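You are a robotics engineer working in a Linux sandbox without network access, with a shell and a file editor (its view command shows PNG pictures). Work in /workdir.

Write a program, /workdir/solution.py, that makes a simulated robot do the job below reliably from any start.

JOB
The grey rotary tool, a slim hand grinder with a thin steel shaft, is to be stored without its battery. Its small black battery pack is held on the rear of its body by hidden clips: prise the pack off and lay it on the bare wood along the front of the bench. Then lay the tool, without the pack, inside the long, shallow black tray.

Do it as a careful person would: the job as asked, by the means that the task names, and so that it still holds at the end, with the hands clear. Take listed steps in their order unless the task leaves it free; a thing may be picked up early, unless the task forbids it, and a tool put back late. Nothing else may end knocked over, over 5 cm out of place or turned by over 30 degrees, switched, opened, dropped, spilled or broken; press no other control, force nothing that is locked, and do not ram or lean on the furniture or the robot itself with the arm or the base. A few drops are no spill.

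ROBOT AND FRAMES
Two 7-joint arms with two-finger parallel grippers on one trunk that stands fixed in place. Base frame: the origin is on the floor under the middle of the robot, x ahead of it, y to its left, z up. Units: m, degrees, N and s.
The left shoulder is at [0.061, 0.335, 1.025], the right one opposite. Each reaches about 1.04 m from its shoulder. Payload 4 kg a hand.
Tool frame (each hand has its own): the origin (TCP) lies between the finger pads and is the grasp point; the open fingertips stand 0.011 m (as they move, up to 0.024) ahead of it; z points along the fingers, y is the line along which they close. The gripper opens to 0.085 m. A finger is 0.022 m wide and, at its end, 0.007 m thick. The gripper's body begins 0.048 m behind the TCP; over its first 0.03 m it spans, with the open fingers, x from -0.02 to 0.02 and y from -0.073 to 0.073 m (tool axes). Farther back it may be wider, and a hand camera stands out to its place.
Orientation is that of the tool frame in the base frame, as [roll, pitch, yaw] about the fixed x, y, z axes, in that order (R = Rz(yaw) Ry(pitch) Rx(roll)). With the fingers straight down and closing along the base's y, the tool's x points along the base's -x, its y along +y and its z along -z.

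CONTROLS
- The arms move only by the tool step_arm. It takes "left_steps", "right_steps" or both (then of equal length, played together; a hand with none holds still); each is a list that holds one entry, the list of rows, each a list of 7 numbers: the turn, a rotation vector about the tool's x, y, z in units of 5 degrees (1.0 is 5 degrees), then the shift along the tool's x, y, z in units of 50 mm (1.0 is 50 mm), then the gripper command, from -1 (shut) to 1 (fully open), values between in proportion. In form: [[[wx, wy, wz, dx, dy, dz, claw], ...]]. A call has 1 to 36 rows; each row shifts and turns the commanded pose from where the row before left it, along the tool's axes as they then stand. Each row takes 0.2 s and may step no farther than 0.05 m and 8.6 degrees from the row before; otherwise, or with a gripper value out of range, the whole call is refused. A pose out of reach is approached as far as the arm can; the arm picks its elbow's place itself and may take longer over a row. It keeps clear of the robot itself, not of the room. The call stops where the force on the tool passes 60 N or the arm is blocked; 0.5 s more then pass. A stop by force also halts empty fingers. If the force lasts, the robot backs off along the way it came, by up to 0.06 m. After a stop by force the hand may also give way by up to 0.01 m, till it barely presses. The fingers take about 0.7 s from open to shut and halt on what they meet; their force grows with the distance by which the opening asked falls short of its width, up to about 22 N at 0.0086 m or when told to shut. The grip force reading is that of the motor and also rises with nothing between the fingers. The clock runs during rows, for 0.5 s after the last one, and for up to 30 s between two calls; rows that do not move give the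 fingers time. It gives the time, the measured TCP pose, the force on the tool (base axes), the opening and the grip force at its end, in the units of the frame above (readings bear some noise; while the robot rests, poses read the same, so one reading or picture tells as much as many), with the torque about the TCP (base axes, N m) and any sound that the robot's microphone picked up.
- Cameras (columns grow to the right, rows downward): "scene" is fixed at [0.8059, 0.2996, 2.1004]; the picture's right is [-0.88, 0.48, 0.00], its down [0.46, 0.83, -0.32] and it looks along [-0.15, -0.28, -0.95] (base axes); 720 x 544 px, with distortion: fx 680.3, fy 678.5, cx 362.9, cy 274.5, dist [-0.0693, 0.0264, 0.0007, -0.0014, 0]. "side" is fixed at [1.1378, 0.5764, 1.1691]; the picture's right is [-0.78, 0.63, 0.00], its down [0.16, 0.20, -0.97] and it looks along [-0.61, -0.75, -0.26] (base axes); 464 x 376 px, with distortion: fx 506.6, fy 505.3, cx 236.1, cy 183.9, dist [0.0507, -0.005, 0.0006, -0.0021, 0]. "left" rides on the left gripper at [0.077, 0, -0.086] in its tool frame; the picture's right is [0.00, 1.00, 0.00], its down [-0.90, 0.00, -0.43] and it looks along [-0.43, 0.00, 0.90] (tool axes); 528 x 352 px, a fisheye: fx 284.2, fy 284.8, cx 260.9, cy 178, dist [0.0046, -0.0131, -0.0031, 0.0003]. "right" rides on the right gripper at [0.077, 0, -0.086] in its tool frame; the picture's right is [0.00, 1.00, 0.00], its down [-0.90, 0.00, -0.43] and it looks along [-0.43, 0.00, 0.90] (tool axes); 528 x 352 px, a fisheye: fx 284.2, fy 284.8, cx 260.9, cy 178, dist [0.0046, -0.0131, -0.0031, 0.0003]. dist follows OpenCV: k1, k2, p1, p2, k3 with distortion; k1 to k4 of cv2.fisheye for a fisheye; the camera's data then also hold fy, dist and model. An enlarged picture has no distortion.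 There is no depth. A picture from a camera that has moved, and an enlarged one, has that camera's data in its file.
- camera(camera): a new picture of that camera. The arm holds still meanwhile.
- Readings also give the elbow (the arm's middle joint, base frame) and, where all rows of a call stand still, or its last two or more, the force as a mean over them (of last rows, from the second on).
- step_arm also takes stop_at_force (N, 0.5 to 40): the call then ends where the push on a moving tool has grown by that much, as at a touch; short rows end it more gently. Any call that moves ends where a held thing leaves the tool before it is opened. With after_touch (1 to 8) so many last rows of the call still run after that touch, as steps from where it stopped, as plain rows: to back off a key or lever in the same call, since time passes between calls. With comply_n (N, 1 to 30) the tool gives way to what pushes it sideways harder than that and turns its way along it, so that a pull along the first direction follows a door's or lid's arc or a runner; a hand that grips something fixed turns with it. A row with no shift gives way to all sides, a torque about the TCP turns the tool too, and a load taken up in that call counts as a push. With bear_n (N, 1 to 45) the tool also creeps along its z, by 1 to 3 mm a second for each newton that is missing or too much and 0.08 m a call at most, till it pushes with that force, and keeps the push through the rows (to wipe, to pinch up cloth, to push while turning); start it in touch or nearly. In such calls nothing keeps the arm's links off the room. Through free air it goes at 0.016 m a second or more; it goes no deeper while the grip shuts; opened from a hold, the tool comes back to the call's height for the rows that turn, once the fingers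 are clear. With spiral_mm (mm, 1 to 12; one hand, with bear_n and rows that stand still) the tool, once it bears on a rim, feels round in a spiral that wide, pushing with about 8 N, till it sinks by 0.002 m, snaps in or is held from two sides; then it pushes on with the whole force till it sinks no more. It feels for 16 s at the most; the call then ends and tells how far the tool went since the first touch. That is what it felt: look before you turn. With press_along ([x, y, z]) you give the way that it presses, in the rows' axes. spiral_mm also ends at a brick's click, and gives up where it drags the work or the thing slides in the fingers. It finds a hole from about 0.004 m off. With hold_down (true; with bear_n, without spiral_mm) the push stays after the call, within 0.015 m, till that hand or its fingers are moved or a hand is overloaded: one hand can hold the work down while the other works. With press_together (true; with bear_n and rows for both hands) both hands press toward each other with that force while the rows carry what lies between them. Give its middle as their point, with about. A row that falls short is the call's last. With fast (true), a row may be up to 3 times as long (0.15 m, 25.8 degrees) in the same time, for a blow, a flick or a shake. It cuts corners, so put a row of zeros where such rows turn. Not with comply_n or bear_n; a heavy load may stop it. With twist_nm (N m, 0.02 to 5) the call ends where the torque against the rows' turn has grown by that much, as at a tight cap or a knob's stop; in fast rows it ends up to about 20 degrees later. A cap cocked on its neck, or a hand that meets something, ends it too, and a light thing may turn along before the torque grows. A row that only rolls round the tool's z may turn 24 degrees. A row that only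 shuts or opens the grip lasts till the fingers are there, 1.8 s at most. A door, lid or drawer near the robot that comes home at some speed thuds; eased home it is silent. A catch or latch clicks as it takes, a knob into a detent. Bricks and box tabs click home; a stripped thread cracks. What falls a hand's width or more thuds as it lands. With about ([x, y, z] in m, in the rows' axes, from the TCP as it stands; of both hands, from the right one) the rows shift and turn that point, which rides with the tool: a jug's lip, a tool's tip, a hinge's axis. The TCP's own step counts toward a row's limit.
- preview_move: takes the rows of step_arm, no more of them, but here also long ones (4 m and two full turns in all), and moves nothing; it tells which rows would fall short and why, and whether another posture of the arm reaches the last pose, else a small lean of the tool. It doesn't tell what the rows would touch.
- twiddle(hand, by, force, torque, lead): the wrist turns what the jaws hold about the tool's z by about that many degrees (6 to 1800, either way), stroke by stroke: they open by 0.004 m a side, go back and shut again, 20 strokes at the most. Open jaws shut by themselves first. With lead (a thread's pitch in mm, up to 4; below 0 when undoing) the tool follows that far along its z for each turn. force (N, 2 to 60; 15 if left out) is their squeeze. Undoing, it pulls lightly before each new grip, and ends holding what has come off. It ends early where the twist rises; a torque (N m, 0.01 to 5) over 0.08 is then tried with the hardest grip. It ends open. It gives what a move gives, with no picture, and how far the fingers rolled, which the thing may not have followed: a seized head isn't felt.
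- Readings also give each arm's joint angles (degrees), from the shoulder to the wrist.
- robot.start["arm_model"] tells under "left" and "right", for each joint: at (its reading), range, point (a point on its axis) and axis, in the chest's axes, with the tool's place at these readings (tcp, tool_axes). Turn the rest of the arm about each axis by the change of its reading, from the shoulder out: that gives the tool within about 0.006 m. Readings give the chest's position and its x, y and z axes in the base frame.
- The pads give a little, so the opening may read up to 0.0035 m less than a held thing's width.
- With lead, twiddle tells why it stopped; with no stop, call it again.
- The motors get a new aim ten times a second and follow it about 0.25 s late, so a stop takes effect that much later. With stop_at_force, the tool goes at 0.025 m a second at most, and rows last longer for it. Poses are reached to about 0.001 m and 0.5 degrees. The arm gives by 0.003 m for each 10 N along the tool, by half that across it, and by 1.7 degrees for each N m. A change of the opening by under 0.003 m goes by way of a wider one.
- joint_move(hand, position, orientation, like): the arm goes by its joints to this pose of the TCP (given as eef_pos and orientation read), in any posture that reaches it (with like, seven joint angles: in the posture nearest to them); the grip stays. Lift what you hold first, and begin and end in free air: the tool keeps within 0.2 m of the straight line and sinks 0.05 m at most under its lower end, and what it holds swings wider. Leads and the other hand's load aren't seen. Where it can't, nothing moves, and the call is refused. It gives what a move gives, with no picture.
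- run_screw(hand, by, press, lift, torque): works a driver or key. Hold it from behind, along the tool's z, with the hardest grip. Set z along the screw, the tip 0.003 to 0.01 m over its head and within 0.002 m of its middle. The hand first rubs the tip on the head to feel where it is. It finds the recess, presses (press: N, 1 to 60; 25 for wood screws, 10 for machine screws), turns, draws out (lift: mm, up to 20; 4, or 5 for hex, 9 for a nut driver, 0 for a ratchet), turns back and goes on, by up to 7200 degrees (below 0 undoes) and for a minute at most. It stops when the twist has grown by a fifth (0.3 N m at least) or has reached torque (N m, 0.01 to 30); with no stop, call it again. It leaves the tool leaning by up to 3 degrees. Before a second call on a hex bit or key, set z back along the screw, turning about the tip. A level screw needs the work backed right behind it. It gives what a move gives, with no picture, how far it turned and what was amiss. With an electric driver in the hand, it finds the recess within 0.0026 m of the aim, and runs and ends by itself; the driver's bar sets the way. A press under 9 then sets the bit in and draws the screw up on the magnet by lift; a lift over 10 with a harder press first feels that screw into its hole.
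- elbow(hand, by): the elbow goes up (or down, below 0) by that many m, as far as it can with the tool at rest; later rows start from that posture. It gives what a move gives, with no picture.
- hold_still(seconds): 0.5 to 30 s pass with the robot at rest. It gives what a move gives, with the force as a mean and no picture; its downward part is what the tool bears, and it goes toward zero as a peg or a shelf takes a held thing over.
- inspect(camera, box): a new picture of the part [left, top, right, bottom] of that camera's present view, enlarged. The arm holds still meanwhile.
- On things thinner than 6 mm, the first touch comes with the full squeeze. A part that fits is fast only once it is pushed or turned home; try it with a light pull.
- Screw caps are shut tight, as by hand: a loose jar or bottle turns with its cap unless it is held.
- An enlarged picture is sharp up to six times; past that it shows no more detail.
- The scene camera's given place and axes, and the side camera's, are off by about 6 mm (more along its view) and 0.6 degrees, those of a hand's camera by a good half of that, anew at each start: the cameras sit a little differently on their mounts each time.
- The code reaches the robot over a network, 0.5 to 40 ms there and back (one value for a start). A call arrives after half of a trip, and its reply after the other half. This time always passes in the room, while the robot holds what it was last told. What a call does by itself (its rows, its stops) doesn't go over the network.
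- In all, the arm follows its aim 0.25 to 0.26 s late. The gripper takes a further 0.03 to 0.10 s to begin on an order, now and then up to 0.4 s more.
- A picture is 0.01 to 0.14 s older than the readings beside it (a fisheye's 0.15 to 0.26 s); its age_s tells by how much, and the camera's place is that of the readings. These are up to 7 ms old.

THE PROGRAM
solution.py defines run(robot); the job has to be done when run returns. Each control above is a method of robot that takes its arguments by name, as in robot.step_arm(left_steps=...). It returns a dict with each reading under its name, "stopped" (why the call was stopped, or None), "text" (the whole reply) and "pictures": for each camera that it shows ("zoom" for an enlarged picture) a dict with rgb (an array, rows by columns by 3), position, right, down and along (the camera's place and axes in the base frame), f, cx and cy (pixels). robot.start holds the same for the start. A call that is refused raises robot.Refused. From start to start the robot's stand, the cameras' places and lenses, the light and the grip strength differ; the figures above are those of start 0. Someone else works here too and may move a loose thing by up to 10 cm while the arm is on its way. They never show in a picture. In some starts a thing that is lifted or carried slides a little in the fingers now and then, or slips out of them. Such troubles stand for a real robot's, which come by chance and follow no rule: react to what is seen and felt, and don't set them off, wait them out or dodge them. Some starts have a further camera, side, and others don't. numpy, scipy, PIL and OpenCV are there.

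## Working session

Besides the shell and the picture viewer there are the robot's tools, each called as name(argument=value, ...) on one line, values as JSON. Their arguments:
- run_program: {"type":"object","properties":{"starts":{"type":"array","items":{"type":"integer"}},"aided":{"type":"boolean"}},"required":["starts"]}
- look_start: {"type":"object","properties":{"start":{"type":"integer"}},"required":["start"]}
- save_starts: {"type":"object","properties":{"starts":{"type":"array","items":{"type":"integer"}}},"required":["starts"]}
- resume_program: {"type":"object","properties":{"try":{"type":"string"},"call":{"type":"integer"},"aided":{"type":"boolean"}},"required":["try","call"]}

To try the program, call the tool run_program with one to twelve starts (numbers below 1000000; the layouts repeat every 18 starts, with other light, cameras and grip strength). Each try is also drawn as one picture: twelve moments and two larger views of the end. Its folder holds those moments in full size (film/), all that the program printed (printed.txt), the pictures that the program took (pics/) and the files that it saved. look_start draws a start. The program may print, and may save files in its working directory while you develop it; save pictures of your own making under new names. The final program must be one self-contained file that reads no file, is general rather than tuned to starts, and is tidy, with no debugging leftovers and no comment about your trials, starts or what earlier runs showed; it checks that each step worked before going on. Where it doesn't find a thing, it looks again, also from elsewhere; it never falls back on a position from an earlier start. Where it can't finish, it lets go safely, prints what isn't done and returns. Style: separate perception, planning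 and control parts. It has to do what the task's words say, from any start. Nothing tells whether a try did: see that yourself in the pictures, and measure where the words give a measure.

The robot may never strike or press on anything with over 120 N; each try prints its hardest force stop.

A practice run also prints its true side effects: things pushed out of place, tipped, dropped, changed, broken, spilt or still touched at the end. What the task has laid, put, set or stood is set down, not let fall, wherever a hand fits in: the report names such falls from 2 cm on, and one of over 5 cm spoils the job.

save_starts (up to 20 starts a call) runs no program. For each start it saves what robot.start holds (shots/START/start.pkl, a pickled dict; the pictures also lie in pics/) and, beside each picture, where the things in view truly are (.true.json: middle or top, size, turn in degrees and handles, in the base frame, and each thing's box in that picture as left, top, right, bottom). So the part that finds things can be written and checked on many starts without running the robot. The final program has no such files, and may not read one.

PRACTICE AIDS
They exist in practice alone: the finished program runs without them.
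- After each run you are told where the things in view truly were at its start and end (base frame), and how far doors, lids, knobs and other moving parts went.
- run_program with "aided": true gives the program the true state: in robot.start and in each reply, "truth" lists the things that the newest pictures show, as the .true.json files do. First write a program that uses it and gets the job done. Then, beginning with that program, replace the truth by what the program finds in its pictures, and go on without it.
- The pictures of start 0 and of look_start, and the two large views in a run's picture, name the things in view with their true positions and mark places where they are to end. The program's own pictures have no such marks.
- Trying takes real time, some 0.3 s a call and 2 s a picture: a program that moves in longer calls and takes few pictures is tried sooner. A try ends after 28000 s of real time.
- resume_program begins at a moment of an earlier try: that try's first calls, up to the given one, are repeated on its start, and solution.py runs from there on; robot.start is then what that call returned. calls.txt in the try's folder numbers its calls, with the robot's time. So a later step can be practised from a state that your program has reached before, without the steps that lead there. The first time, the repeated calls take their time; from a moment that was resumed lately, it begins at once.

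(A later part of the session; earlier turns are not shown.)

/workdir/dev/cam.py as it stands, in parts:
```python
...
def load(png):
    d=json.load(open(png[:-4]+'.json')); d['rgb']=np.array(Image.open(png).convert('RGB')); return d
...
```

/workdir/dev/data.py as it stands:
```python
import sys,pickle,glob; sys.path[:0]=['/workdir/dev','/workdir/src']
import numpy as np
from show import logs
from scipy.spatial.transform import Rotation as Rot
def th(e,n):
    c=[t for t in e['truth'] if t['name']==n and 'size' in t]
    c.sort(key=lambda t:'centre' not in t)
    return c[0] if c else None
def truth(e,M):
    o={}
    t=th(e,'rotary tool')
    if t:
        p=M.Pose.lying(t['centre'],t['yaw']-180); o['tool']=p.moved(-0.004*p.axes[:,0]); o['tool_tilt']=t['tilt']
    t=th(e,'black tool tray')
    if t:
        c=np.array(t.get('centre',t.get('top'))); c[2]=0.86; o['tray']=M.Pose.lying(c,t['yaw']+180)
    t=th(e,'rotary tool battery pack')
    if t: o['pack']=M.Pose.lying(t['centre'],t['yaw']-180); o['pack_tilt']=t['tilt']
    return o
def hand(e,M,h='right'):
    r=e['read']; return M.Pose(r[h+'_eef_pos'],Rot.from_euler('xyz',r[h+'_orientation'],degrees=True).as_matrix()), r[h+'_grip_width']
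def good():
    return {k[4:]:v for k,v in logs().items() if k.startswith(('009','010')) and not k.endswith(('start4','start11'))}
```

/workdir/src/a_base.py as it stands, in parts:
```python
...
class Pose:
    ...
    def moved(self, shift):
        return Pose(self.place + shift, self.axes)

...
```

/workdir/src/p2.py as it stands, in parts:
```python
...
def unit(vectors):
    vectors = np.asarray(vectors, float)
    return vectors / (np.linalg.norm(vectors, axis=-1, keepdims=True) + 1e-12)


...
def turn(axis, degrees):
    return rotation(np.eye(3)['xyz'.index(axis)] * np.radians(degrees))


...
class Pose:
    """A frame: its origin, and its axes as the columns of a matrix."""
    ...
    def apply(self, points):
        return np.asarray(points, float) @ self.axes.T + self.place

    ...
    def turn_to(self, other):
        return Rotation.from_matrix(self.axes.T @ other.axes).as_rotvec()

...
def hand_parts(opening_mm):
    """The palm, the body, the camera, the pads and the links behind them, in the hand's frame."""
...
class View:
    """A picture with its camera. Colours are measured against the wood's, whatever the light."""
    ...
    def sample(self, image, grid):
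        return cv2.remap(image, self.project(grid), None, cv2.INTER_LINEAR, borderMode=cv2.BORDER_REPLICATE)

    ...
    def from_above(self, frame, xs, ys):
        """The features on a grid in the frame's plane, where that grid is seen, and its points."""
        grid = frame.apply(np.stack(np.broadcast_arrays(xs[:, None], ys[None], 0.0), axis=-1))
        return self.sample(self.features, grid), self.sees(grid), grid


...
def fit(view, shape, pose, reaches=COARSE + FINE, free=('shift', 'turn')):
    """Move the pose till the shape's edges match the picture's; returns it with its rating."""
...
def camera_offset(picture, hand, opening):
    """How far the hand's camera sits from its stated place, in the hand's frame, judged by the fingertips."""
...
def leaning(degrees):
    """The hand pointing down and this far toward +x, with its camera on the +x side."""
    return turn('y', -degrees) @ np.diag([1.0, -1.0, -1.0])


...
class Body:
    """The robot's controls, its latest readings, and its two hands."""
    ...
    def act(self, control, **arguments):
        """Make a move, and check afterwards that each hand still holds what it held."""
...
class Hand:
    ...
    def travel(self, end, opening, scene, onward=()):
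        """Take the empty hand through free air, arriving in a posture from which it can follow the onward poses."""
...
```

```bash
cd /workdir; sed -n 36,140p runs/012_start0/log.txt | cut -c1-220
```

```text
  42.7 prise_pack/prise/force_after r [0.7333, -0.1986, 0.9245] F [1.35, 0.32, -1.56] w 0.0197 j [10, 54, -9, 43, 13, 77, -42] ['heard: pop']
  45.8 prise_pack/lay_pack/move r [0.778, -0.3813, 0.8939] F [-0.2, -0.5, -0.1] w 0.0197 j [-5, 64, -9, 28, 11, 83, -24] 
  47.1 lay_pack/set_down/feel_toward r [0.7778, -0.3782, 0.886] F [-0.1, 0.5, 0.7] w 0.0197 j [-5, 64, -9, 30, 11, 81, -24] ["stopped in row 1 (right hand): the force on the tool changed by as much as was asked; the comm
  48.4 lay_pack/release/set_opening r [0.7777, -0.3781, 0.885] F [-0.25, -0.19, 0.04] w 0.0351 j [-5, 64, -9, 30, 11, 81, -24] 
  49.9 prise_pack/lay_pack/release r [0.7744, -0.3768, 0.9414] F [-0.2, 0.0, 0.5] w 0.0351 j [-4, 63, -9, 21, 10, 90, -23] 
  pic 8 right lay_pack/view/view tool [0.775, -0.218, 0.877] 155/0 pack [0.778, -0.378, 0.867] 156/0 tray [0.8, 0.1, 0.869] -90/0
     find_loose_pack [ 0.7794 -0.3788  0.8675] h 155.1 rise 0.0 rate 0.79 ERR [ 1.4 -0.8  0.5] -0.9 size [32. 20. 14.] 1.3s
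  52.6 prise_pack/release/set_opening l [0.7168, -0.1906, 0.8787] F [0.23, 0.12, -0.05] w 0.0497 j [49, 60, 7, 82, 148, 32, 14] 
  54.1 deal_with_pack/prise_pack/release l [0.657, -0.1629, 0.9041] F [0.4, 0.4, 0.2] w 0.0497 j [51, 53, 6, 96, 148, 40, 13] 
  57.4 bring/park/travel r [0.3873, -0.3928, 1.1228] F [0.2, -0.5, -0.3] w 0.0851 j [-28, -8, -11, 101, -6, 72, 18] 
  58.9 bring/travel/untwist l [0.6558, -0.1624, 1.0256] F [0.6, -0.1, 0.2] w 0.0851 j [56, 40, 12, 94, 138, 25, 24] 
  63.0 bring/travel/untwist l [0.4984, 0.1714, 1.0824] F [0.3, 0.7, -0.4] w 0.0851 j [-68, 16, -90, 143, 175, 33, 19] 
  72.8 bring/travel/untwist l [0.3915, 0.3952, 1.1245] F [-0.8, 0.5, -0.2] w 0.0851 j [-17, -7, -2, 101, -4, 72, 16] 
  77.3 look_at/bring/travel l [0.7454, -0.2005, 1.0079] F [0.2, -0.7, -0.5] w 0.0851 j [38, 55, -11, 43, 33, 42, -34] 
  pic 9 left look_at/calibrate/calibrate tool [0.775, -0.218, 0.877] 155/0 pack [0.778, -0.378, 0.867] 156/0 tray [0.8, 0.1, 0.869] -90/0
     camera_offset [-0.00073898 -0.00364902  0.00216727] 0.1s
  78.4 bring/park/travel r [0.3882, -0.3946, 1.1258] F [0.4, 0.5, 0.2] w 0.0851 j [-28, -8, -11, 101, -6, 73, 18] 
  pic 10 left look_at/view/view tool [0.775, -0.218, 0.877] 155/0 pack [0.778, -0.378, 0.867] 156/0 tray [0.8, 0.1, 0.869] -90/0
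     find_tool [ 0.771  -0.2154  0.8775] h -25.0 rise 0.0 rate 0.66 ERR [-0.3  0.9  0.5] 0.0 1.3s
  82.2 look_at/bring/travel l [0.7548, 0.0992, 1.0186] F [0.2, 0.6, -0.8] w 0.0851 j [17, 45, -13, 51, 22, 63, -31] 
  pic 11 left look_at/view/view tool [0.775, -0.218, 0.877] 155/0 pack [0.778, -0.378, 0.867] 156/0 tray [0.8, 0.1, 0.869] -90/0
     find_tray [0.7999 0.0995 0.8695] h 89.7 rise 0.0 rate 0.75 ERR [-0.1 -0.5  0.5] -0.3 0.5s
     plan_transfers (4, [('left', 0.066, [-0.0065, 0.0, 0.015], [0.71, 0.0, -0.71], [0.798, 0.149, 0.881], [-0.14, 0.0, 0.99], -90), ('right', 0.066, [-0.0065, 0.0, 0.015], [0.71, 0.0, -0.71], [0.795, 0.05, 0.882], [-0.2
  85.7 hover/bring/travel l [0.7642, -0.2162, 0.9512] F [-0.5, -0.5, -0.5] w 0.0661 j [38, 62, -11, 38, 33, 39, -33] 
  pic 12 left track_tool/view/view tool [0.775, -0.218, 0.877] 155/0 pack [0.778, -0.378, 0.867] 156/0 tray [0.8, 0.1, 0.869] -90/0
     find_tool [ 0.7713 -0.2152  0.8775] h -25.0 rise 0.0 rate 0.70 ERR [-0.   1.1  0.5] 0.0 1.1s
  87.8 transfer_tool/take/move l [0.7653, -0.2113, 0.95] F [1.1, -0.8, -0.6] w 0.0661 j [38, 62, -11, 40, 33, 38, -33] 
  90.8 transfer_tool/take/feel_toward l [0.7649, -0.2123, 0.8896] F [-0.4, -0.9, -0.5] w 0.0661 j [39, 65, -8, 44, 34, 31, -38] 
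  91.8 transfer_tool/take/move l [0.7649, -0.2123, 0.8926] F [0.0, -0.3, -0.1] w 0.0661 j [39, 64, -8, 44, 34, 32, -38] 
  93.3 take/shut_on/set_opening l [0.7647, -0.2126, 0.8926] F [-0.05, -0.11, 0.28] w 0.034 j [39, 64, -8, 44, 34, 32, -38] 
  pic 13 left track_tool/view/view tool [0.775, -0.217, 0.877] 155/0 pack [0.778, -0.378, 0.867] 156/0 tray [0.8, 0.1, 0.869] -90/0
     find_tool [ 0.771  -0.2151  0.8775] h -24.9 rise 0.0 rate 0.63 ERR [-0.4  0.2  0.5] 0.1 1.0s
  97.3 store_tool/transfer_tool/move l [0.7841, -0.0436, 0.9274] F [1.0, 2.9, -0.6] w 0.0001 j [-1, 62, -49, 63, 35, 27, 17] ['stopped in row 12 (left hand): the held thing left the tool; the commanded pose is now the me
Setback: what the left hand held has slipped out.
  98.8 <module>/let_go/release l [0.7676, -0.03, 0.9808] F [-0.2, -0.1, -0.2] w 0.0001 j [-3, 56, -52, 65, 33, 31, 18] 
 100.3 look_at/bring/travel l [0.785, -0.0435, 1.0367] F [-0.4, -0.4, 0.0] w 0.085 j [12, 59, -41, 29, 20, 65, 26] 
  pic 14 left look_at/view/view tool [0.784, -0.135, 0.877] 140/0 pack [0.778, -0.378, 0.867] 156/0 tray [0.8, 0.1, 0.869] -90/0
     find_tool [ 0.7813 -0.1332  0.8775] h -39.6 rise 0.0 rate 0.61 ERR [ 0.4 -0.8  0.5] 0.4 1.2s
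 103.1 look_at/bring/travel l [0.7727, -0.1269, 1.0198] F [-0.1, 1.1, 0.4] w 0.085 j [25, 60, -30, 27, 25, 61, 2] 
  pic 15 left look_at/view/view tool [0.784, -0.135, 0.877] 140/0 pack [0.778, -0.378, 0.867] 156/0 tray [0.8, 0.1, 0.869] -90/0
     find_tool [ 0.7823 -0.132   0.8775] h -39.6 rise 0.0 rate 0.68 ERR [1.3 0.4 0.5] 0.4 1.2s
 106.3 look_at/bring/travel l [0.7667, 0.0963, 1.0177] F [0.9, 1.2, -0.1] w 0.085 j [16, 48, -18, 46, 27, 66, -32] 
  pic 16 left look_at/view/view tool [0.784, -0.135, 0.877] 140/0 pack [0.778, -0.378, 0.867] 156/0 tray [0.8, 0.1, 0.869] -90/0
     find_tray [0.8004 0.1003 0.8695] h 89.7 rise 0.0 rate 0.74 ERR [0.4 0.3 0.5] -0.3 0.6s
     plan_transfers (5, [('left', 0.066, [-0.0065, 0.0, 0.015], [0.71, 0.0, -0.71], [0.798, 0.15, 0.881], [-0.14, 0.0, 0.99], -90), ('left', 0.066, [-0.004, 0.0, 0.0164], [0.5, 0.0, -0.87], [0.798, 0.15, 0.881], [-0.14, 
 109.1 hover/bring/travel l [0.7803, -0.1257, 0.9486] F [0.2, -1.4, -0.7] w 0.0663 j [18, 57, -29, 55, 31, 28, -8] 
  pic 17 left track_tool/view/view tool [0.784, -0.135, 0.877] 140/0 pack [0.778, -0.378, 0.867] 156/0 tray [0.8, 0.1, 0.869] -90/0
     find_tool [ 0.7813 -0.1319  0.8775] h -39.7 rise 0.0 rate 0.69 ERR [0.4 0.6 0.5] 0.3 1.2s
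 111.3 transfer_tool/take/move l [0.7776, -0.1285, 0.9487] F [-0.3, 0.8, -0.5] w 0.0663 j [19, 57, -29, 55, 31, 28, -8] 
 113.8 transfer_tool/take/feel_toward l [0.7767, -0.128, 0.9137] F [-0.9, -0.7, 0.8] w 0.0663 j [18, 59, -28, 59, 34, 23, -11] ["stopped in row 3 (left hand): the force on the tool changed by as much as was asked; the co
Setback: the fingers met something on the way down.
 115.4 <module>/let_go/release l [0.7596, -0.111, 0.9687] F [-0.4, 0.5, -0.1] w 0.0663 j [16, 53, -31, 61, 32, 27, -9] 
 117.0 look_at/bring/travel l [0.7765, -0.1275, 1.0188] F [0.1, 0.2, 0.1] w 0.0853 j [25, 60, -28, 26, 22, 60, 3] 
  pic 18 left look_at/view/view tool [0.788, -0.187, 0.877] 149/0 pack [0.778, -0.378, 0.867] 156/0 tray [0.8, 0.1, 0.869] -90/0
     find_tool [ 0.7845 -0.1839  0.8775] h -30.6 rise 0.0 rate 0.61 ERR [-0.   1.1  0.5] 0.4 1.2s
 119.6 look_at/bring/travel l [0.7567, -0.1696, 1.006] F [-0.4, -0.4, 0.2] w 0.0853 j [31, 53, -16, 50, 29, 35, -22] 
  pic 19 left look_at/view/view tool [0.788, -0.187, 0.877] 149/0 pack [0.778, -0.378, 0.867] 156/0 tray [0.8, 0.1, 0.869] -90/0
     find_tool [ 0.7847 -0.1841  0.8775] h -30.7 rise 0.0 rate 0.66 ERR [0.2 0.9 0.5] 0.3 1.3s
 123.3 look_at/bring/travel l [0.7648, 0.103, 1.021] F [-0.4, 0.0, 0.2] w 0.0853 j [18, 46, -10, 47, 19, 64, -28] 
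  pic 20 left look_at/view/view tool [0.788, -0.187, 0.877] 149/0 pack [0.778, -0.378, 0.867] 156/0 tray [0.8, 0.1, 0.869] -90/0
     find_tray [0.7999 0.0998 0.8695] h 89.7 rise 0.0 rate 0.74 ERR [-0.1 -0.2  0.5] -0.3 0.5s
     plan_transfers (4, [('left', 0.066, [-0.0065, 0.0, 0.015], [0.71, 0.0, -0.71], [0.798, 0.149, 0.881], [-0.14, 0.0, 0.99], -90), ('right', 0.066, [-0.0065, 0.0, 0.015], [0.71, 0.0, -0.71], [0.795, 0.051, 0.882], [-0.
 127.2 hover/bring/travel l [0.7817, -0.181, 0.945] F [-0.6, 0.0, 0.0] w 0.0664 j [33, 60, -12, 44, 26, 33, -20] 
  pic 21 left track_tool/view/view tool [0.788, -0.187, 0.877] 149/0 pack [0.778, -0.378, 0.867] 156/0 tray [0.8, 0.1, 0.869] -90/0
     find_tool [ 0.7851 -0.1837  0.8775] h -30.6 rise 0.0 rate 0.72 ERR [0.5 1.2 0.5] 0.4 1.1s
 130.0 transfer_tool/take/move l [0.7783, -0.1816, 0.944] F [-0.3, 0.4, -0.6] w 0.0664 j [33, 60, -13, 45, 26, 32, -20] 
 132.8 transfer_tool/take/feel_toward l [0.7788, -0.1806, 0.8948] F [0.1, -0.5, -0.5] w 0.0664 j [33, 62, -10, 49, 26, 26, -23] 
 133.7 transfer_tool/take/move l [0.7788, -0.1809, 0.8963] F [-0.8, -0.1, 0.6] w 0.0664 j [33, 62, -10, 49, 26, 26, -23] 
 135.2 take/shut_on/set_opening l [0.7787, -0.181, 0.8964] F [-0.24, 0.04, 0.02] w 0.0341 j [34, 62, -10, 49, 26, 26, -23] 
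  pic 22 left track_tool/view/view tool [0.788, -0.186, 0.877] 149/0 pack [0.778, -0.378, 0.867] 156/0 tray [0.8, 0.1, 0.869] -90/0
     find_tool [ 0.784  -0.1839  0.8775] h -30.6 rise 0.0 rate 0.64 ERR [-0.5  0.1  0.5] 0.4 0.9s
 140.7 store_tool/transfer_tool/move l [0.7953, 0.154, 0.9266] F [0.7, 0.0, -2.3] w 0.0341 j [-13, 78, -71, 25, 24, 79, 86] 
  pic 23 left check_over_target/view/view tool [0.799, 0.144, 0.902] 90/8 pack [0.778, -0.378, 0.867] 156/0 tray [0.8, 0.1, 0.869] -90/0
     find_held_tool [0.7987 0.1479 0.9039] h -90.2 rise -1.4 rate 0.57 ERR [-0.3 -0.1  1.8] -0.2 0.1s
     find_tray [0.8004 0.1053 0.8695] h 89.8 rise 0.0 rate 0.72 ERR [0.4 5.3 0.5] -0.2 0.6s
 142.5 store_tool/transfer_tool/move l [0.7951, 0.1551, 0.9267] F [0.4, 0.5, -2.5] w 0.0341 j [-13, 79, -72, 24, 23, 80, 87] 
 144.3 transfer_tool/set_down/feel_toward l [0.7947, 0.1558, 0.9059] F [-0.4, 0.1, -1.9] w 0.0341 j [-14, 80, -71, 26, 23, 78, 88] ["stopped in row 2 (left hand): the force on the tool changed by as much as was asked; th
 145.6 transfer_tool/release/set_opening l [0.7947, 0.1557, 0.9059] F [0.31, 0.18, -0.2] w 0.0497 j [-14, 80, -71, 26, 23, 78, 88] 
 147.2 store_tool/transfer_tool/release l [0.7939, 0.1799, 0.9612] F [0.7, -0.3, -0.4] w 0.0497 j [-13, 77, -71, 18, 22, 87, 88] 
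 151.3 look_at/bring/travel l [0.7649, 0.0987, 1.018] F [0.1, -0.1, 0.0] w 0.0852 j [12, 48, -27, 47, 35, 66, -36] 
  pic 24 left look_at/view/view tool [0.801, 0.145, 0.881] 90/0 pack [0.778, -0.378, 0.867] 156/0 tray [0.8, 0.1, 0.869] -90/0
     find_tray [0.8    0.1002 0.8695] h 89.8 rise 0.0 rate 0.72 ERR [-0.   0.2  0.5] -0.2 0.5s
     find_tool [0.8004 0.1485 0.8805] h -90.6 rise 0.0 rate 0.77 ERR [-0.7 -0.5 -0.5] -0.6 1.0s
     tool_margin 0.01078371720515331 0.0s
 156.9 park_hands/park/travel l [0.394, 0.3952, 1.1286] F [0.1, -0.3, -0.5] w 0.0852 j [-46, -7, -26, 99, -8, 73, 21] 
  pic 25 scene check_from_afar/overhead/view tool [0.801, 0.145, 0.881] 90/0 pack [0.778, -0.378, 0.867] 156/0 tray [0.8, 0.1, 0.869] -90/0
     find_tray [0.7881 0.0949 0.8695] h 90.4 rise 0.0 rate 0.71 ERR [-11.9  -5.1   0.5] 0.4 0.5s
     find_tool [0.7882 0.1436 0.8805] h -90.2 rise 0.0 rate 0.81 ERR [-12.8  -5.4  -0.5] -0.2 1.0s
     find_loose_pack [ 0.7681 -0.3842  0.8675] h 155.6 rise 0.0 rate 0.89 ERR [-9.9 -6.2  0.5] -0.4 size [32. 20. 14.] 0.9s
     tool_margin 0.011154380103926276 0.0s
 160.3 park_hands/park/travel l [0.3908, 0.3957, 1.1257] F [-0.1, 0.2, -0.2] w 0.0852 j [-46, -8, -26, 100, -8, 73, 21] 
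Done: the pack lies on the wood and the tool in the tray.
time 160.3
```

```bash
cd /workdir; cat dev/viz.py dev/show.py dev/mont.py; python - <<'EOF'
import pickle, cv2, numpy as np
L=pickle.load(open('runs/012_start2/log.pkl','rb'))
a=L[3]['pic']['rgb']; 
cv2.imwrite('pics/s2_3.png',cv2.resize(a[...,::-1],None,fx=2,fy=2,interpolation=cv2.INTER_CUBIC))
EOF
```

```text
import cv2,numpy as np
def overlay(M,pic,v,items,z=4,crop=None,feat=None):
    src=pic['rgb'] if feat is None else np.dstack([np.clip(feat,0,1)*255]*3).astype(np.uint8)
    im=cv2.resize(np.ascontiguousarray(src),None,fx=z,fy=z,interpolation=cv2.INTER_CUBIC)
    for shape,pose in items:
        pr,t,w=shape.edges(pose.local(v.eye),1e-5)
        P=pose.apply(pr[:1]); ok=v.sees(P)[0]
        for p,s in zip(v.project(P)[0],ok):
            if np.abs(p).max()<3000: cv2.circle(im,tuple(((p+0.5)*z-0.5).round().astype(int)),max(1,z//3),(0,255,0) if s else (255,0,0),-1)
    if crop: im=im[max(0,crop[1])*z:crop[3]*z,max(0,crop[0])*z:crop[2]*z]
    return im
import sys,pickle; sys.path.insert(0,'/workdir/dev')
from mont import mont
import glob
def logs():
    out={}
    for f in sorted(glob.glob('/workdir/runs/0*/log.pkl')):
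        out[f.split('/')[-2]]=pickle.load(open(f,'rb'))
    return out
import sys
from PIL import Image
def mont(files,out,cols=3,w=720,h=546):
    rows=(len(files)+cols-1)//cols
    W=Image.new('RGB',(w*cols,h*rows))
    for i,f in enumerate(files):
        im=Image.open(f).convert('RGB') if isinstance(f,str) else Image.fromarray(f)
        s=min(w/im.width,h/im.height); im=im.resize((int(im.width*s),int(im.height*s)),Image.LANCZOS)
        W.paste(im,((i%cols)*w,(i//cols)*h))
    W.save(out)
if __name__=='__main__':
    mont(sys.argv[3:],sys.argv[1],int(sys.argv[2]))
```

View /workdir/pics/s2_3.png

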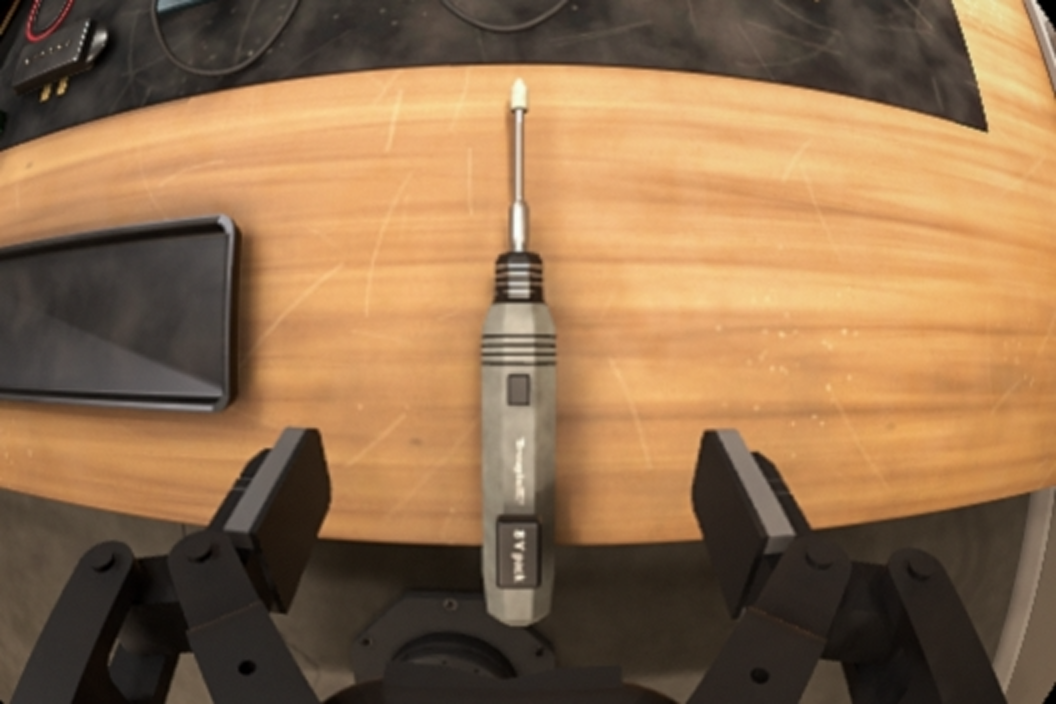

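```bash
cd /workdir; cat > dev/seat.py <<'EOF'
from data import *
import p2 as M, cv2, os
def views(pats=('009','010','011','012')):
    for f in sorted(glob.glob('/workdir/runs/0*/log.pkl')):
        k=f.split('/')[-2]
        if not k.startswith(pats): continue
        if k[:3] in('009','010') and k.endswith(('start4','start11')): continue
        L=pickle.load(open(f,'rb')); off={}
        for i,e in enumerate(L):
            if e['cam'] not in('left','right') or not e.get('truth'): continue
            hp,w=hand(e,M,e['cam'])
            if e['cam'] not in off and w>0.08:
                o=M.camera_offset(e['pic'],hp,w)
                if o is not None: off[e['cam']]=o
            hid=[(M.hand_parts(round(1000*hand(e,M,h)[1])),hand(e,M,h)[0]) for h in('left','right')]
            yield k,i,e,M.View(e['pic'],hp.axes@off.get(e['cam'],np.zeros(3)),hid),truth(e,M),hp,w
if __name__=='__main__':
    out=[]; seen=set()
    for k,i,e,v,t,hp,w in views():
        if 'tool' not in t or w<0.08 or t['tool_tilt']>3: continue
        seat=t['tool']@M.SEAT
        if M.unit(v.eye-seat.place)[2]<0.8: continue
        seated='pack' in t and np.linalg.norm(t['pack'].place-seat.place)<0.004
        key=(k,seated,e['cam'])
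        if key in seen: continue
        seen.add(key)
        pose,r=M.fit(v,M.TOOL,t['tool'],(0.004,0.002,0.001))
        out.append((k,i,seated,e['pic'],v,pose,r))
    pickle.dump(out,open('/tmp/seat.pkl','wb')); print(len(out))
EOF
cd dev; python seat.py; python - <<'EOF'
import sys,pickle; sys.path[:0]=['/workdir/src']; import p2 as M, numpy as np, cv2
D=pickle.load(open('/tmp/seat.pkl','rb')); D.sort(key=lambda d:not d[2]); ims=[]
for k,i,s,pic,v,pose,r in D:
    g=pose.apply(np.stack(np.broadcast_arrays(np.arange(0.05,-0.095,-0.0005)[:,None],np.arange(0.025,-0.025,-0.0005)[None],0.024),-1))
    im=v.sample(pic['rgb'],g).copy(); p,rt=M.fit(v,M.SEATED_PACK,pose@M.SEAT,(0.003,0.0015))
    cv2.putText(im,'%s %d %.2f'%(k[2]+k[9:],s,rt),(0,10),0,0.38,(255,255,0)); ims.append(im)
while len(ims)%14: ims.append(0*ims[0])
cv2.imwrite('/workdir/pics/seats.png',np.vstack([np.hstack(ims[j:j+14]) for j in range(0,len(ims),14)])[...,::-1])
EOF
```

```text
22
```

View /workdir/pics/seats.png

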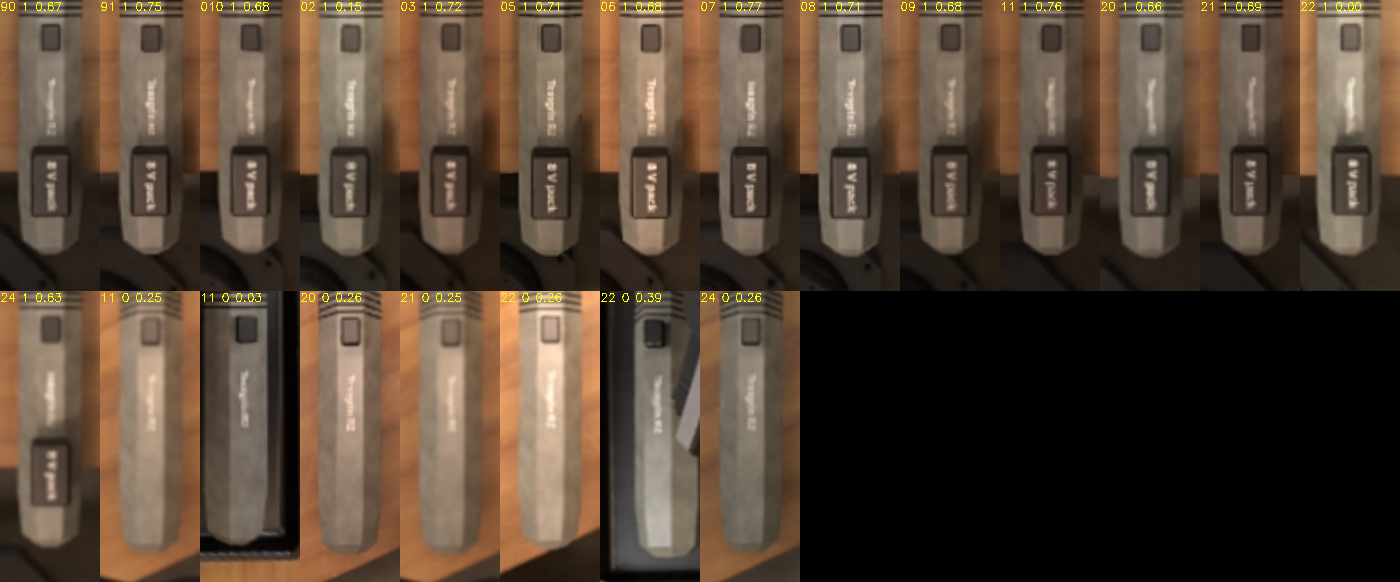

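```bash
cd /workdir; python - <<'EOF'
import sys,pickle; sys.path[:0]=['/workdir/src']; import p2 as M, numpy as np, cv2
D=pickle.load(open('/tmp/seat.pkl','rb')); ims=[]
for k,i,s,pic,v,pose,r in D:
    if s and k in('012_start2','010_start2','012_start1','012_start4'):
        im=pic['rgb'].copy(); im[v.open==0,2]=255; ims.append(im)
cv2.imwrite('/workdir/pics/mask.png',np.vstack([np.hstack(ims[:2]),np.hstack(ims[2:4])])[...,::-1])
for k,i,s,pic,v,pose,r in sorted(D,key=lambda d:d[2]):
    L=lambda z,xs:v.from_above(pose.moved(z*M.UP),xs,np.linspace(-0.005,0.005,5))[0][...,1]
    seat=L(0.024,np.linspace(-0.058,-0.022,25)); body=np.r_[L(0.017,np.linspace(-0.076,-0.066,6)),L(0.017,np.linspace(-0.012,0.018,12))]
    print(k,s,'%.2f %.2f'%(np.percentile(seat,25)-np.median(body),np.percentile(seat,10)-np.percentile(body,25)))
EOF
```

```text
011_start1 False -0.20 0.01
011_start1 False -0.06 -0.06
012_start0 False -0.27 0.02
012_start1 False -0.23 0.01
012_start2 False -0.18 -0.02
012_start2 False 0.07 0.04
012_start4 False -0.19 0.00
009_start0 True -0.63 -0.98
009_start1 True -0.58 -0.98
010_start10 True -0.54 -1.17
010_start2 True -0.75 -0.80
010_start3 True -0.60 -1.04
010_start5 True -0.65 -1.09
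010_start6 True -0.58 -1.00
010_start7 True -0.71 -0.89
010_start8 True -0.59 -1.08
010_start9 True -0.56 -1.03
011_start1 True -0.61 -0.94
012_start0 True -0.65 -0.79
012_start1 True -0.62 -0.91
012_start2 True -0.84 -0.91
012_start4 True -0.65 -0.85
```

View /workdir/pics/mask.png

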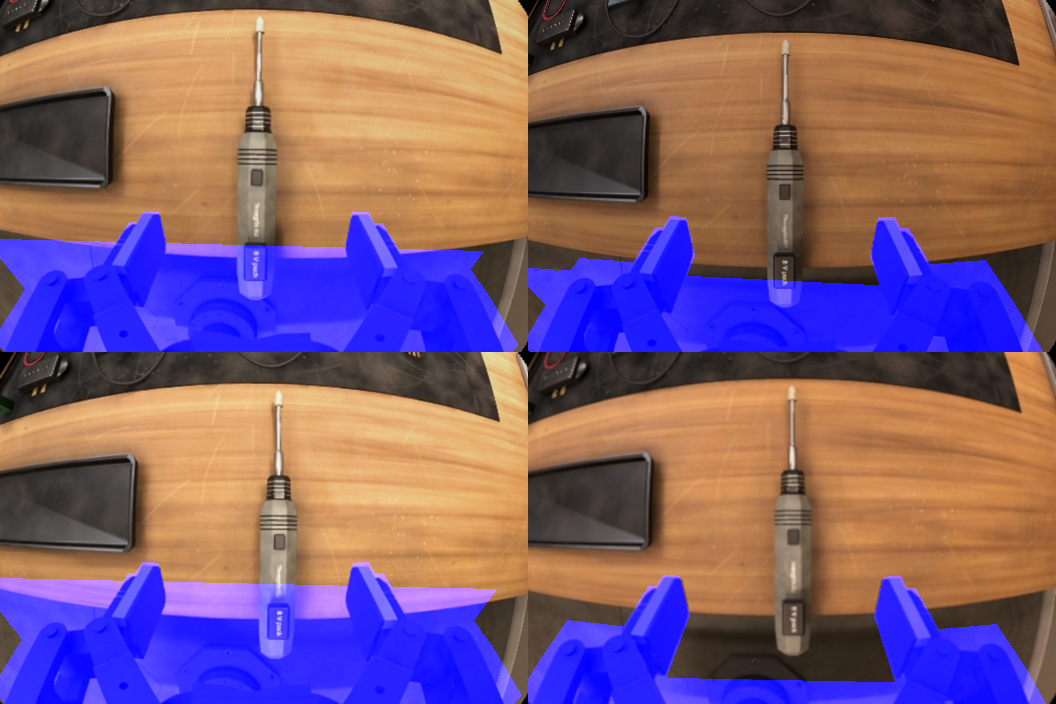

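```bash
cd /workdir; cp src/p2.py solution.py; cat >> solution.py <<'EOF'

def run(robot):
    b=Body(robot); h=b.hands['left']
    def rep(tag,t):
        print(tag,'%.1f'%b.readings['time'],((h.pose.place-t.place)*1000).round(1),np.degrees(t.turn_to(h.pose)).round(2))
    for k,t in enumerate([Pose((0.7,-0.1,1.05),turn('z',-25)@leaning(45)),Pose((0.765,-0.21,0.98),turn('z',-25)@leaning(45)),Pose((0.76,0.1,1.02),leaning(25)),Pose((0.76,0.1,0.97),leaning(25))]):
        h.travel(t,0.085,None); rep('go',t)
        for i in range(4):
            b.act('hold_still',seconds=0.5); rep('  still',t)
EOF
```

```text
(no output)
```

run_program(starts=[0,1], aided=true)

```text
start 0: the program ran to its end; ended at 27 s after 24 calls; force stops 0; side effects: none; picture: runs/013_start0/film.png
truly, at the start (base frame, m): rotary tool middle [0.736, -0.2, 0.877], turned 180.0 degrees; bench front strip top [0.805, 0.4, 0.86], turned -90.0 degrees; black tool tray top [0.8, 0.1, 0.863], turned -90.0 degrees; rotary tool battery pack middle [0.692, -0.2, 0.901], turned 180.0 degrees; black tool tray middle [0.8, 0.1, 0.869], turned -90.0 degrees; rotary tool switch middle [0.763, -0.2, 0.897], slid to 0.0 (shut 0.0, open 0.012)
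truly, at the end (base frame, m): rotary tool middle [0.736, -0.2, 0.877], turned 180.0 degrees; bench front strip top [0.805, 0.4, 0.86], turned -90.0 degrees; black tool tray top [0.8, 0.1, 0.863], turned -90.0 degrees; black tool tray middle [0.8, 0.1, 0.869], turned -90.0 degrees; green battery middle [0.96, 0.215, 0.887], turned -90.0 degrees; black spare pickup middle [0.99, 0.14, 0.873], turned -90.0 degrees; rotary tool switch middle [0.763, -0.2, 0.897], slid to 0.0 (shut 0.0, open 0.012); rotary tool battery pack middle [0.692, -0.2, 0.901], turned 180.0 degrees; soldering iron middle [1.091, 0.015, 0.904], turned 0.0 degrees; rotary tool spindle middle [0.865, -0.2, 0.877], turned to 0.0 degrees (shut 0.0, open 360.0); soldering iron stand middle [1.08, 0.015, 0.889], turned -90.0 degrees; black test probe middle [1.115, 0.092, 0.868], turned 180.0 degrees; red test probe middle [1.121, 0.114, 0.868], turned 180.0 degrees; soldering iron cord middle [1.06, -0.125, 0.868]; top tool chest drawer middle [0.911, -0.12, 0.651], slid to 0.0 (shut 0.0, open 0.375)
truly, parts that move: rotary tool switch slides from 0 (shut) to 12 (open) mm: 0 at the start, 0 to 0 on the way, 0 at the end; rotary tool spindle turns from 0 (shut) to 360 (open) degrees: 0 at the start, 0 to 0 on the way, 0 at the end; top tool chest drawer slides from 0 (shut) to 375 (open) mm: 0 at the start, 0 to 0 on the way, 0 at the end; soldering station switch turns from -20 (shut) to 20 (open) degrees: -20 at the start, -20 to -20 on the way, -20 at the end; heat dial turns from 0 (shut) to 180 (open) degrees: 0 at the start, 0 to 0 on the way, 0 at the end
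go 5.1 [ 0.  -1.7  1. ] [-0.3  0.2  0. ]
  still 6.1 [-0.1 -1.4  0.9] [-0.27  0.2   0.07]
  still 7.1 [-0.1 -1.4  0.9] [-0.27  0.1   0.07]
  still 8.1 [-0.1 -1.4  0.9] [-0.27  0.1   0.07]
  still 9.2 [-0.1 -1.4  0.9] [-0.27  0.2   0.07]
go 11.5 [ 0.2  1.  -1.3] [ 0.17 -0.2  -0.07]
  still 12.5 [ 0.2  1.  -1.3] [ 0.17 -0.2  -0.07]
  still 13.5 [ 0.2  1.  -1.3] [ 0.17 -0.2  -0.07]
  still 14.5 [ 0.2  1.  -1.3] [ 0.17 -0.2  -0.07]
  still 15.6 [ 0.2  1.  -1.3] [ 0.17 -0.2  -0.07]
go 18.1 [ 0.6 -0.3  1. ] [ 0.1  0.2 -0. ]
  still 19.1 [ 0.6 -0.3  1.2] [ 0.1  0.2 -0. ]
  still 20.1 [ 0.6 -0.2  1.2] [ 0.1  0.2 -0. ]
  still 21.1 [ 0.6 -0.2  1.2] [ 0.1  0.2 -0. ]
  still 22.2 [ 0.6 -0.2  1.2] [ 0.1  0.2 -0. ]
go 23.3 [-1.1  2.1 -0.3] [ 0.2 -0.   0. ]
  still 24.4 [-1.   2.3 -0.1] [ 0.2 -0.   0. ]
  still 25.4 [-1.   2.2 -0.1] [ 0.2 -0.   0. ]
  still 26.4 [-1.   2.3 -0.1] [ 0.2 -0.   0. ]
  still 27.4 [-1.   2.2 -0.1] [ 0.2 -0.   0. ]

start 1: the program ran to its end; ended at 26 s after 24 calls; force stops 0; side effects: none; picture: runs/013_start1/film.png
truly, at the start (base frame, m): rotary tool middle [0.736, -0.15, 0.877], turned 180.0 degrees; bench front strip top [0.805, 0.45, 0.86], turned -90.0 degrees; black tool tray top [0.8, 0.15, 0.863], turned -90.0 degrees; rotary tool battery pack middle [0.692, -0.15, 0.901], turned 180.0 degrees; rotary tool switch middle [0.763, -0.15, 0.897], slid to 0.0 (shut 0.0, open 0.012); black tool tray middle [0.8, 0.15, 0.869], turned -90.0 degrees
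truly, at the end (base frame, m): rotary tool middle [0.736, -0.15, 0.877], turned 180.0 degrees; bench front strip top [0.805, 0.45, 0.86], turned -90.0 degrees; black tool tray top [0.8, 0.15, 0.863], turned -90.0 degrees; black tool tray middle [0.8, 0.15, 0.869], turned -90.0 degrees; rotary tool switch middle [0.763, -0.15, 0.897], slid to 0.0 (shut 0.0, open 0.012); rotary tool battery pack middle [0.692, -0.15, 0.901], turned 180.0 degrees; black spare pickup middle [0.99, 0.19, 0.873], turned -90.0 degrees; green battery middle [0.96, 0.265, 0.887], turned -90.0 degrees; rotary tool spindle middle [0.865, -0.15, 0.877], turned to 0.0 degrees (shut 0.0, open 360.0); soldering iron middle [1.091, 0.065, 0.904], turned 0.0 degrees; soldering iron stand middle [1.08, 0.065, 0.889], turned -90.0 degrees; soldering iron cord middle [1.06, -0.075, 0.868]; black test probe middle [1.115, 0.142, 0.868], turned 180.0 degrees; red test probe middle [1.121, 0.164, 0.868], turned 180.0 degrees; top tool chest drawer middle [0.911, -0.07, 0.651], slid to 0.0 (shut 0.0, open 0.375); second tool chest drawer middle [0.911, -0.07, 0.586], slid to 0.0 (shut 0.0, open 0.375)
truly, parts that move: rotary tool switch slides from 0 (shut) to 12 (open) mm: 0 at the start, 0 to 0 on the way, 0 at the end; rotary tool spindle turns from 0 (shut) to 360 (open) degrees: 0 at the start, 0 to 0 on the way, 0 at the end; top tool chest drawer slides from 0 (shut) to 375 (open) mm: 0 at the start, 0 to 0 on the way, 0 at the end; second tool chest drawer slides from 0 (shut) to 375 (open) mm: 0 at the start, 0 to 0 on the way, 0 at the end
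go 5.0 [ 0.3  0.6 -1.2] [-0.06  0.   -0.14]
  still 6.0 [0.1 0.1 0. ] [-0.03  0.   -0.07]
  still 7.0 [ 0.1  0.1 -0.1] [-0.03  0.   -0.07]
  still 8.0 [ 0.1  0.1 -0.1] [-0.03  0.   -0.07]
  still 9.0 [ 0.1  0.1 -0.1] [-0.03  0.   -0.07]
go 10.7 [-0.8 -0.9 -1.3] [-0.1  0.  -0. ]
  still 11.7 [-0.7 -0.7 -0.7] [-0.03  0.   -0.07]
  still 12.7 [-0.7 -0.7 -0.8] [-0.03  0.   -0.07]
  still 13.7 [-0.7 -0.7 -0.8] [-0.03  0.   -0.07]
  still 14.7 [-0.7 -0.7 -0.8] [-0.03  0.   -0.07]
go 17.2 [-0.6  2.1  1.4] [0.06 0.2  0.09]
  still 18.2 [-0.7  1.8  1.2] [0.06 0.1  0.09]
  still 19.2 [-0.7  1.8  1.3] [0.06 0.2  0.09]
  still 20.2 [-0.7  1.8  1.3] [0.06 0.2  0.09]
  still 21.2 [-0.7  1.8  1.3] [0.06 0.2  0.09]
go 22.3 [ 0.7 -0.9 -0.8] [ 0.16 -0.1   0.09]
  still 23.3 [ 0.9 -0.7 -0.4] [0.16 0.   0.09]
  still 24.3 [ 0.8 -0.7 -0.5] [0.16 0.   0.09]
  still 25.3 [ 0.9 -0.7 -0.5] [0.16 0.   0.09]
  still 26.3 [ 0.9 -0.7 -0.5] [0.16 0.   0.09]
```

```bash
cd /workdir; python - <<'EOF'
import json,glob
for n in (0,1,2):
    f=sorted(glob.glob(f'shots/{n}/**/*scene*.true.json',recursive=True))[0]
    d=json.load(open(f)); d=d if isinstance(d,list) else d.get('things',d)
    for t in d:
        if any(w in t['name'] for w in('bench','tray','mat')): print(n,t)
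EOF
```

```text
0 {'name': 'bench front strip', 'top': [0.805, 0.4, 0.86], 'size': [2.3, 0.24], 'yaw': -90.0}
0 {'name': 'black tool tray', 'top': [0.8, 0.1, 0.863], 'size': [0.28, 0.084], 'yaw': -90.0}
0 {'name': 'black tool tray', 'centre': [0.8, 0.1, 0.869], 'size': [0.3, 0.1, 0.018], 'yaw': -90.0, 'tilt': 0, 'foot_top_z': [0.86, 0.878], 'box': [256, 310, 382, 481]}
1 {'name': 'bench front strip', 'top': [0.805, 0.45, 0.86], 'size': [2.3, 0.24], 'yaw': -90.0}
1 {'name': 'black tool tray', 'top': [0.8, 0.15, 0.863], 'size': [0.28, 0.084], 'yaw': -90.0}
1 {'name': 'black tool tray', 'centre': [0.8, 0.15, 0.869], 'size': [0.3, 0.1, 0.018], 'yaw': -90.0, 'tilt': 0, 'foot_top_z': [0.86, 0.878], 'box': [380, 371, 600, 451]}
2 {'name': 'bench front strip', 'top': [0.755, 0.45, 0.86], 'size': [2.3, 0.24], 'yaw': -90.0}
2 {'name': 'black tool tray', 'top': [0.75, 0.15, 0.863], 'size': [0.28, 0.084], 'yaw': -90.0}
```

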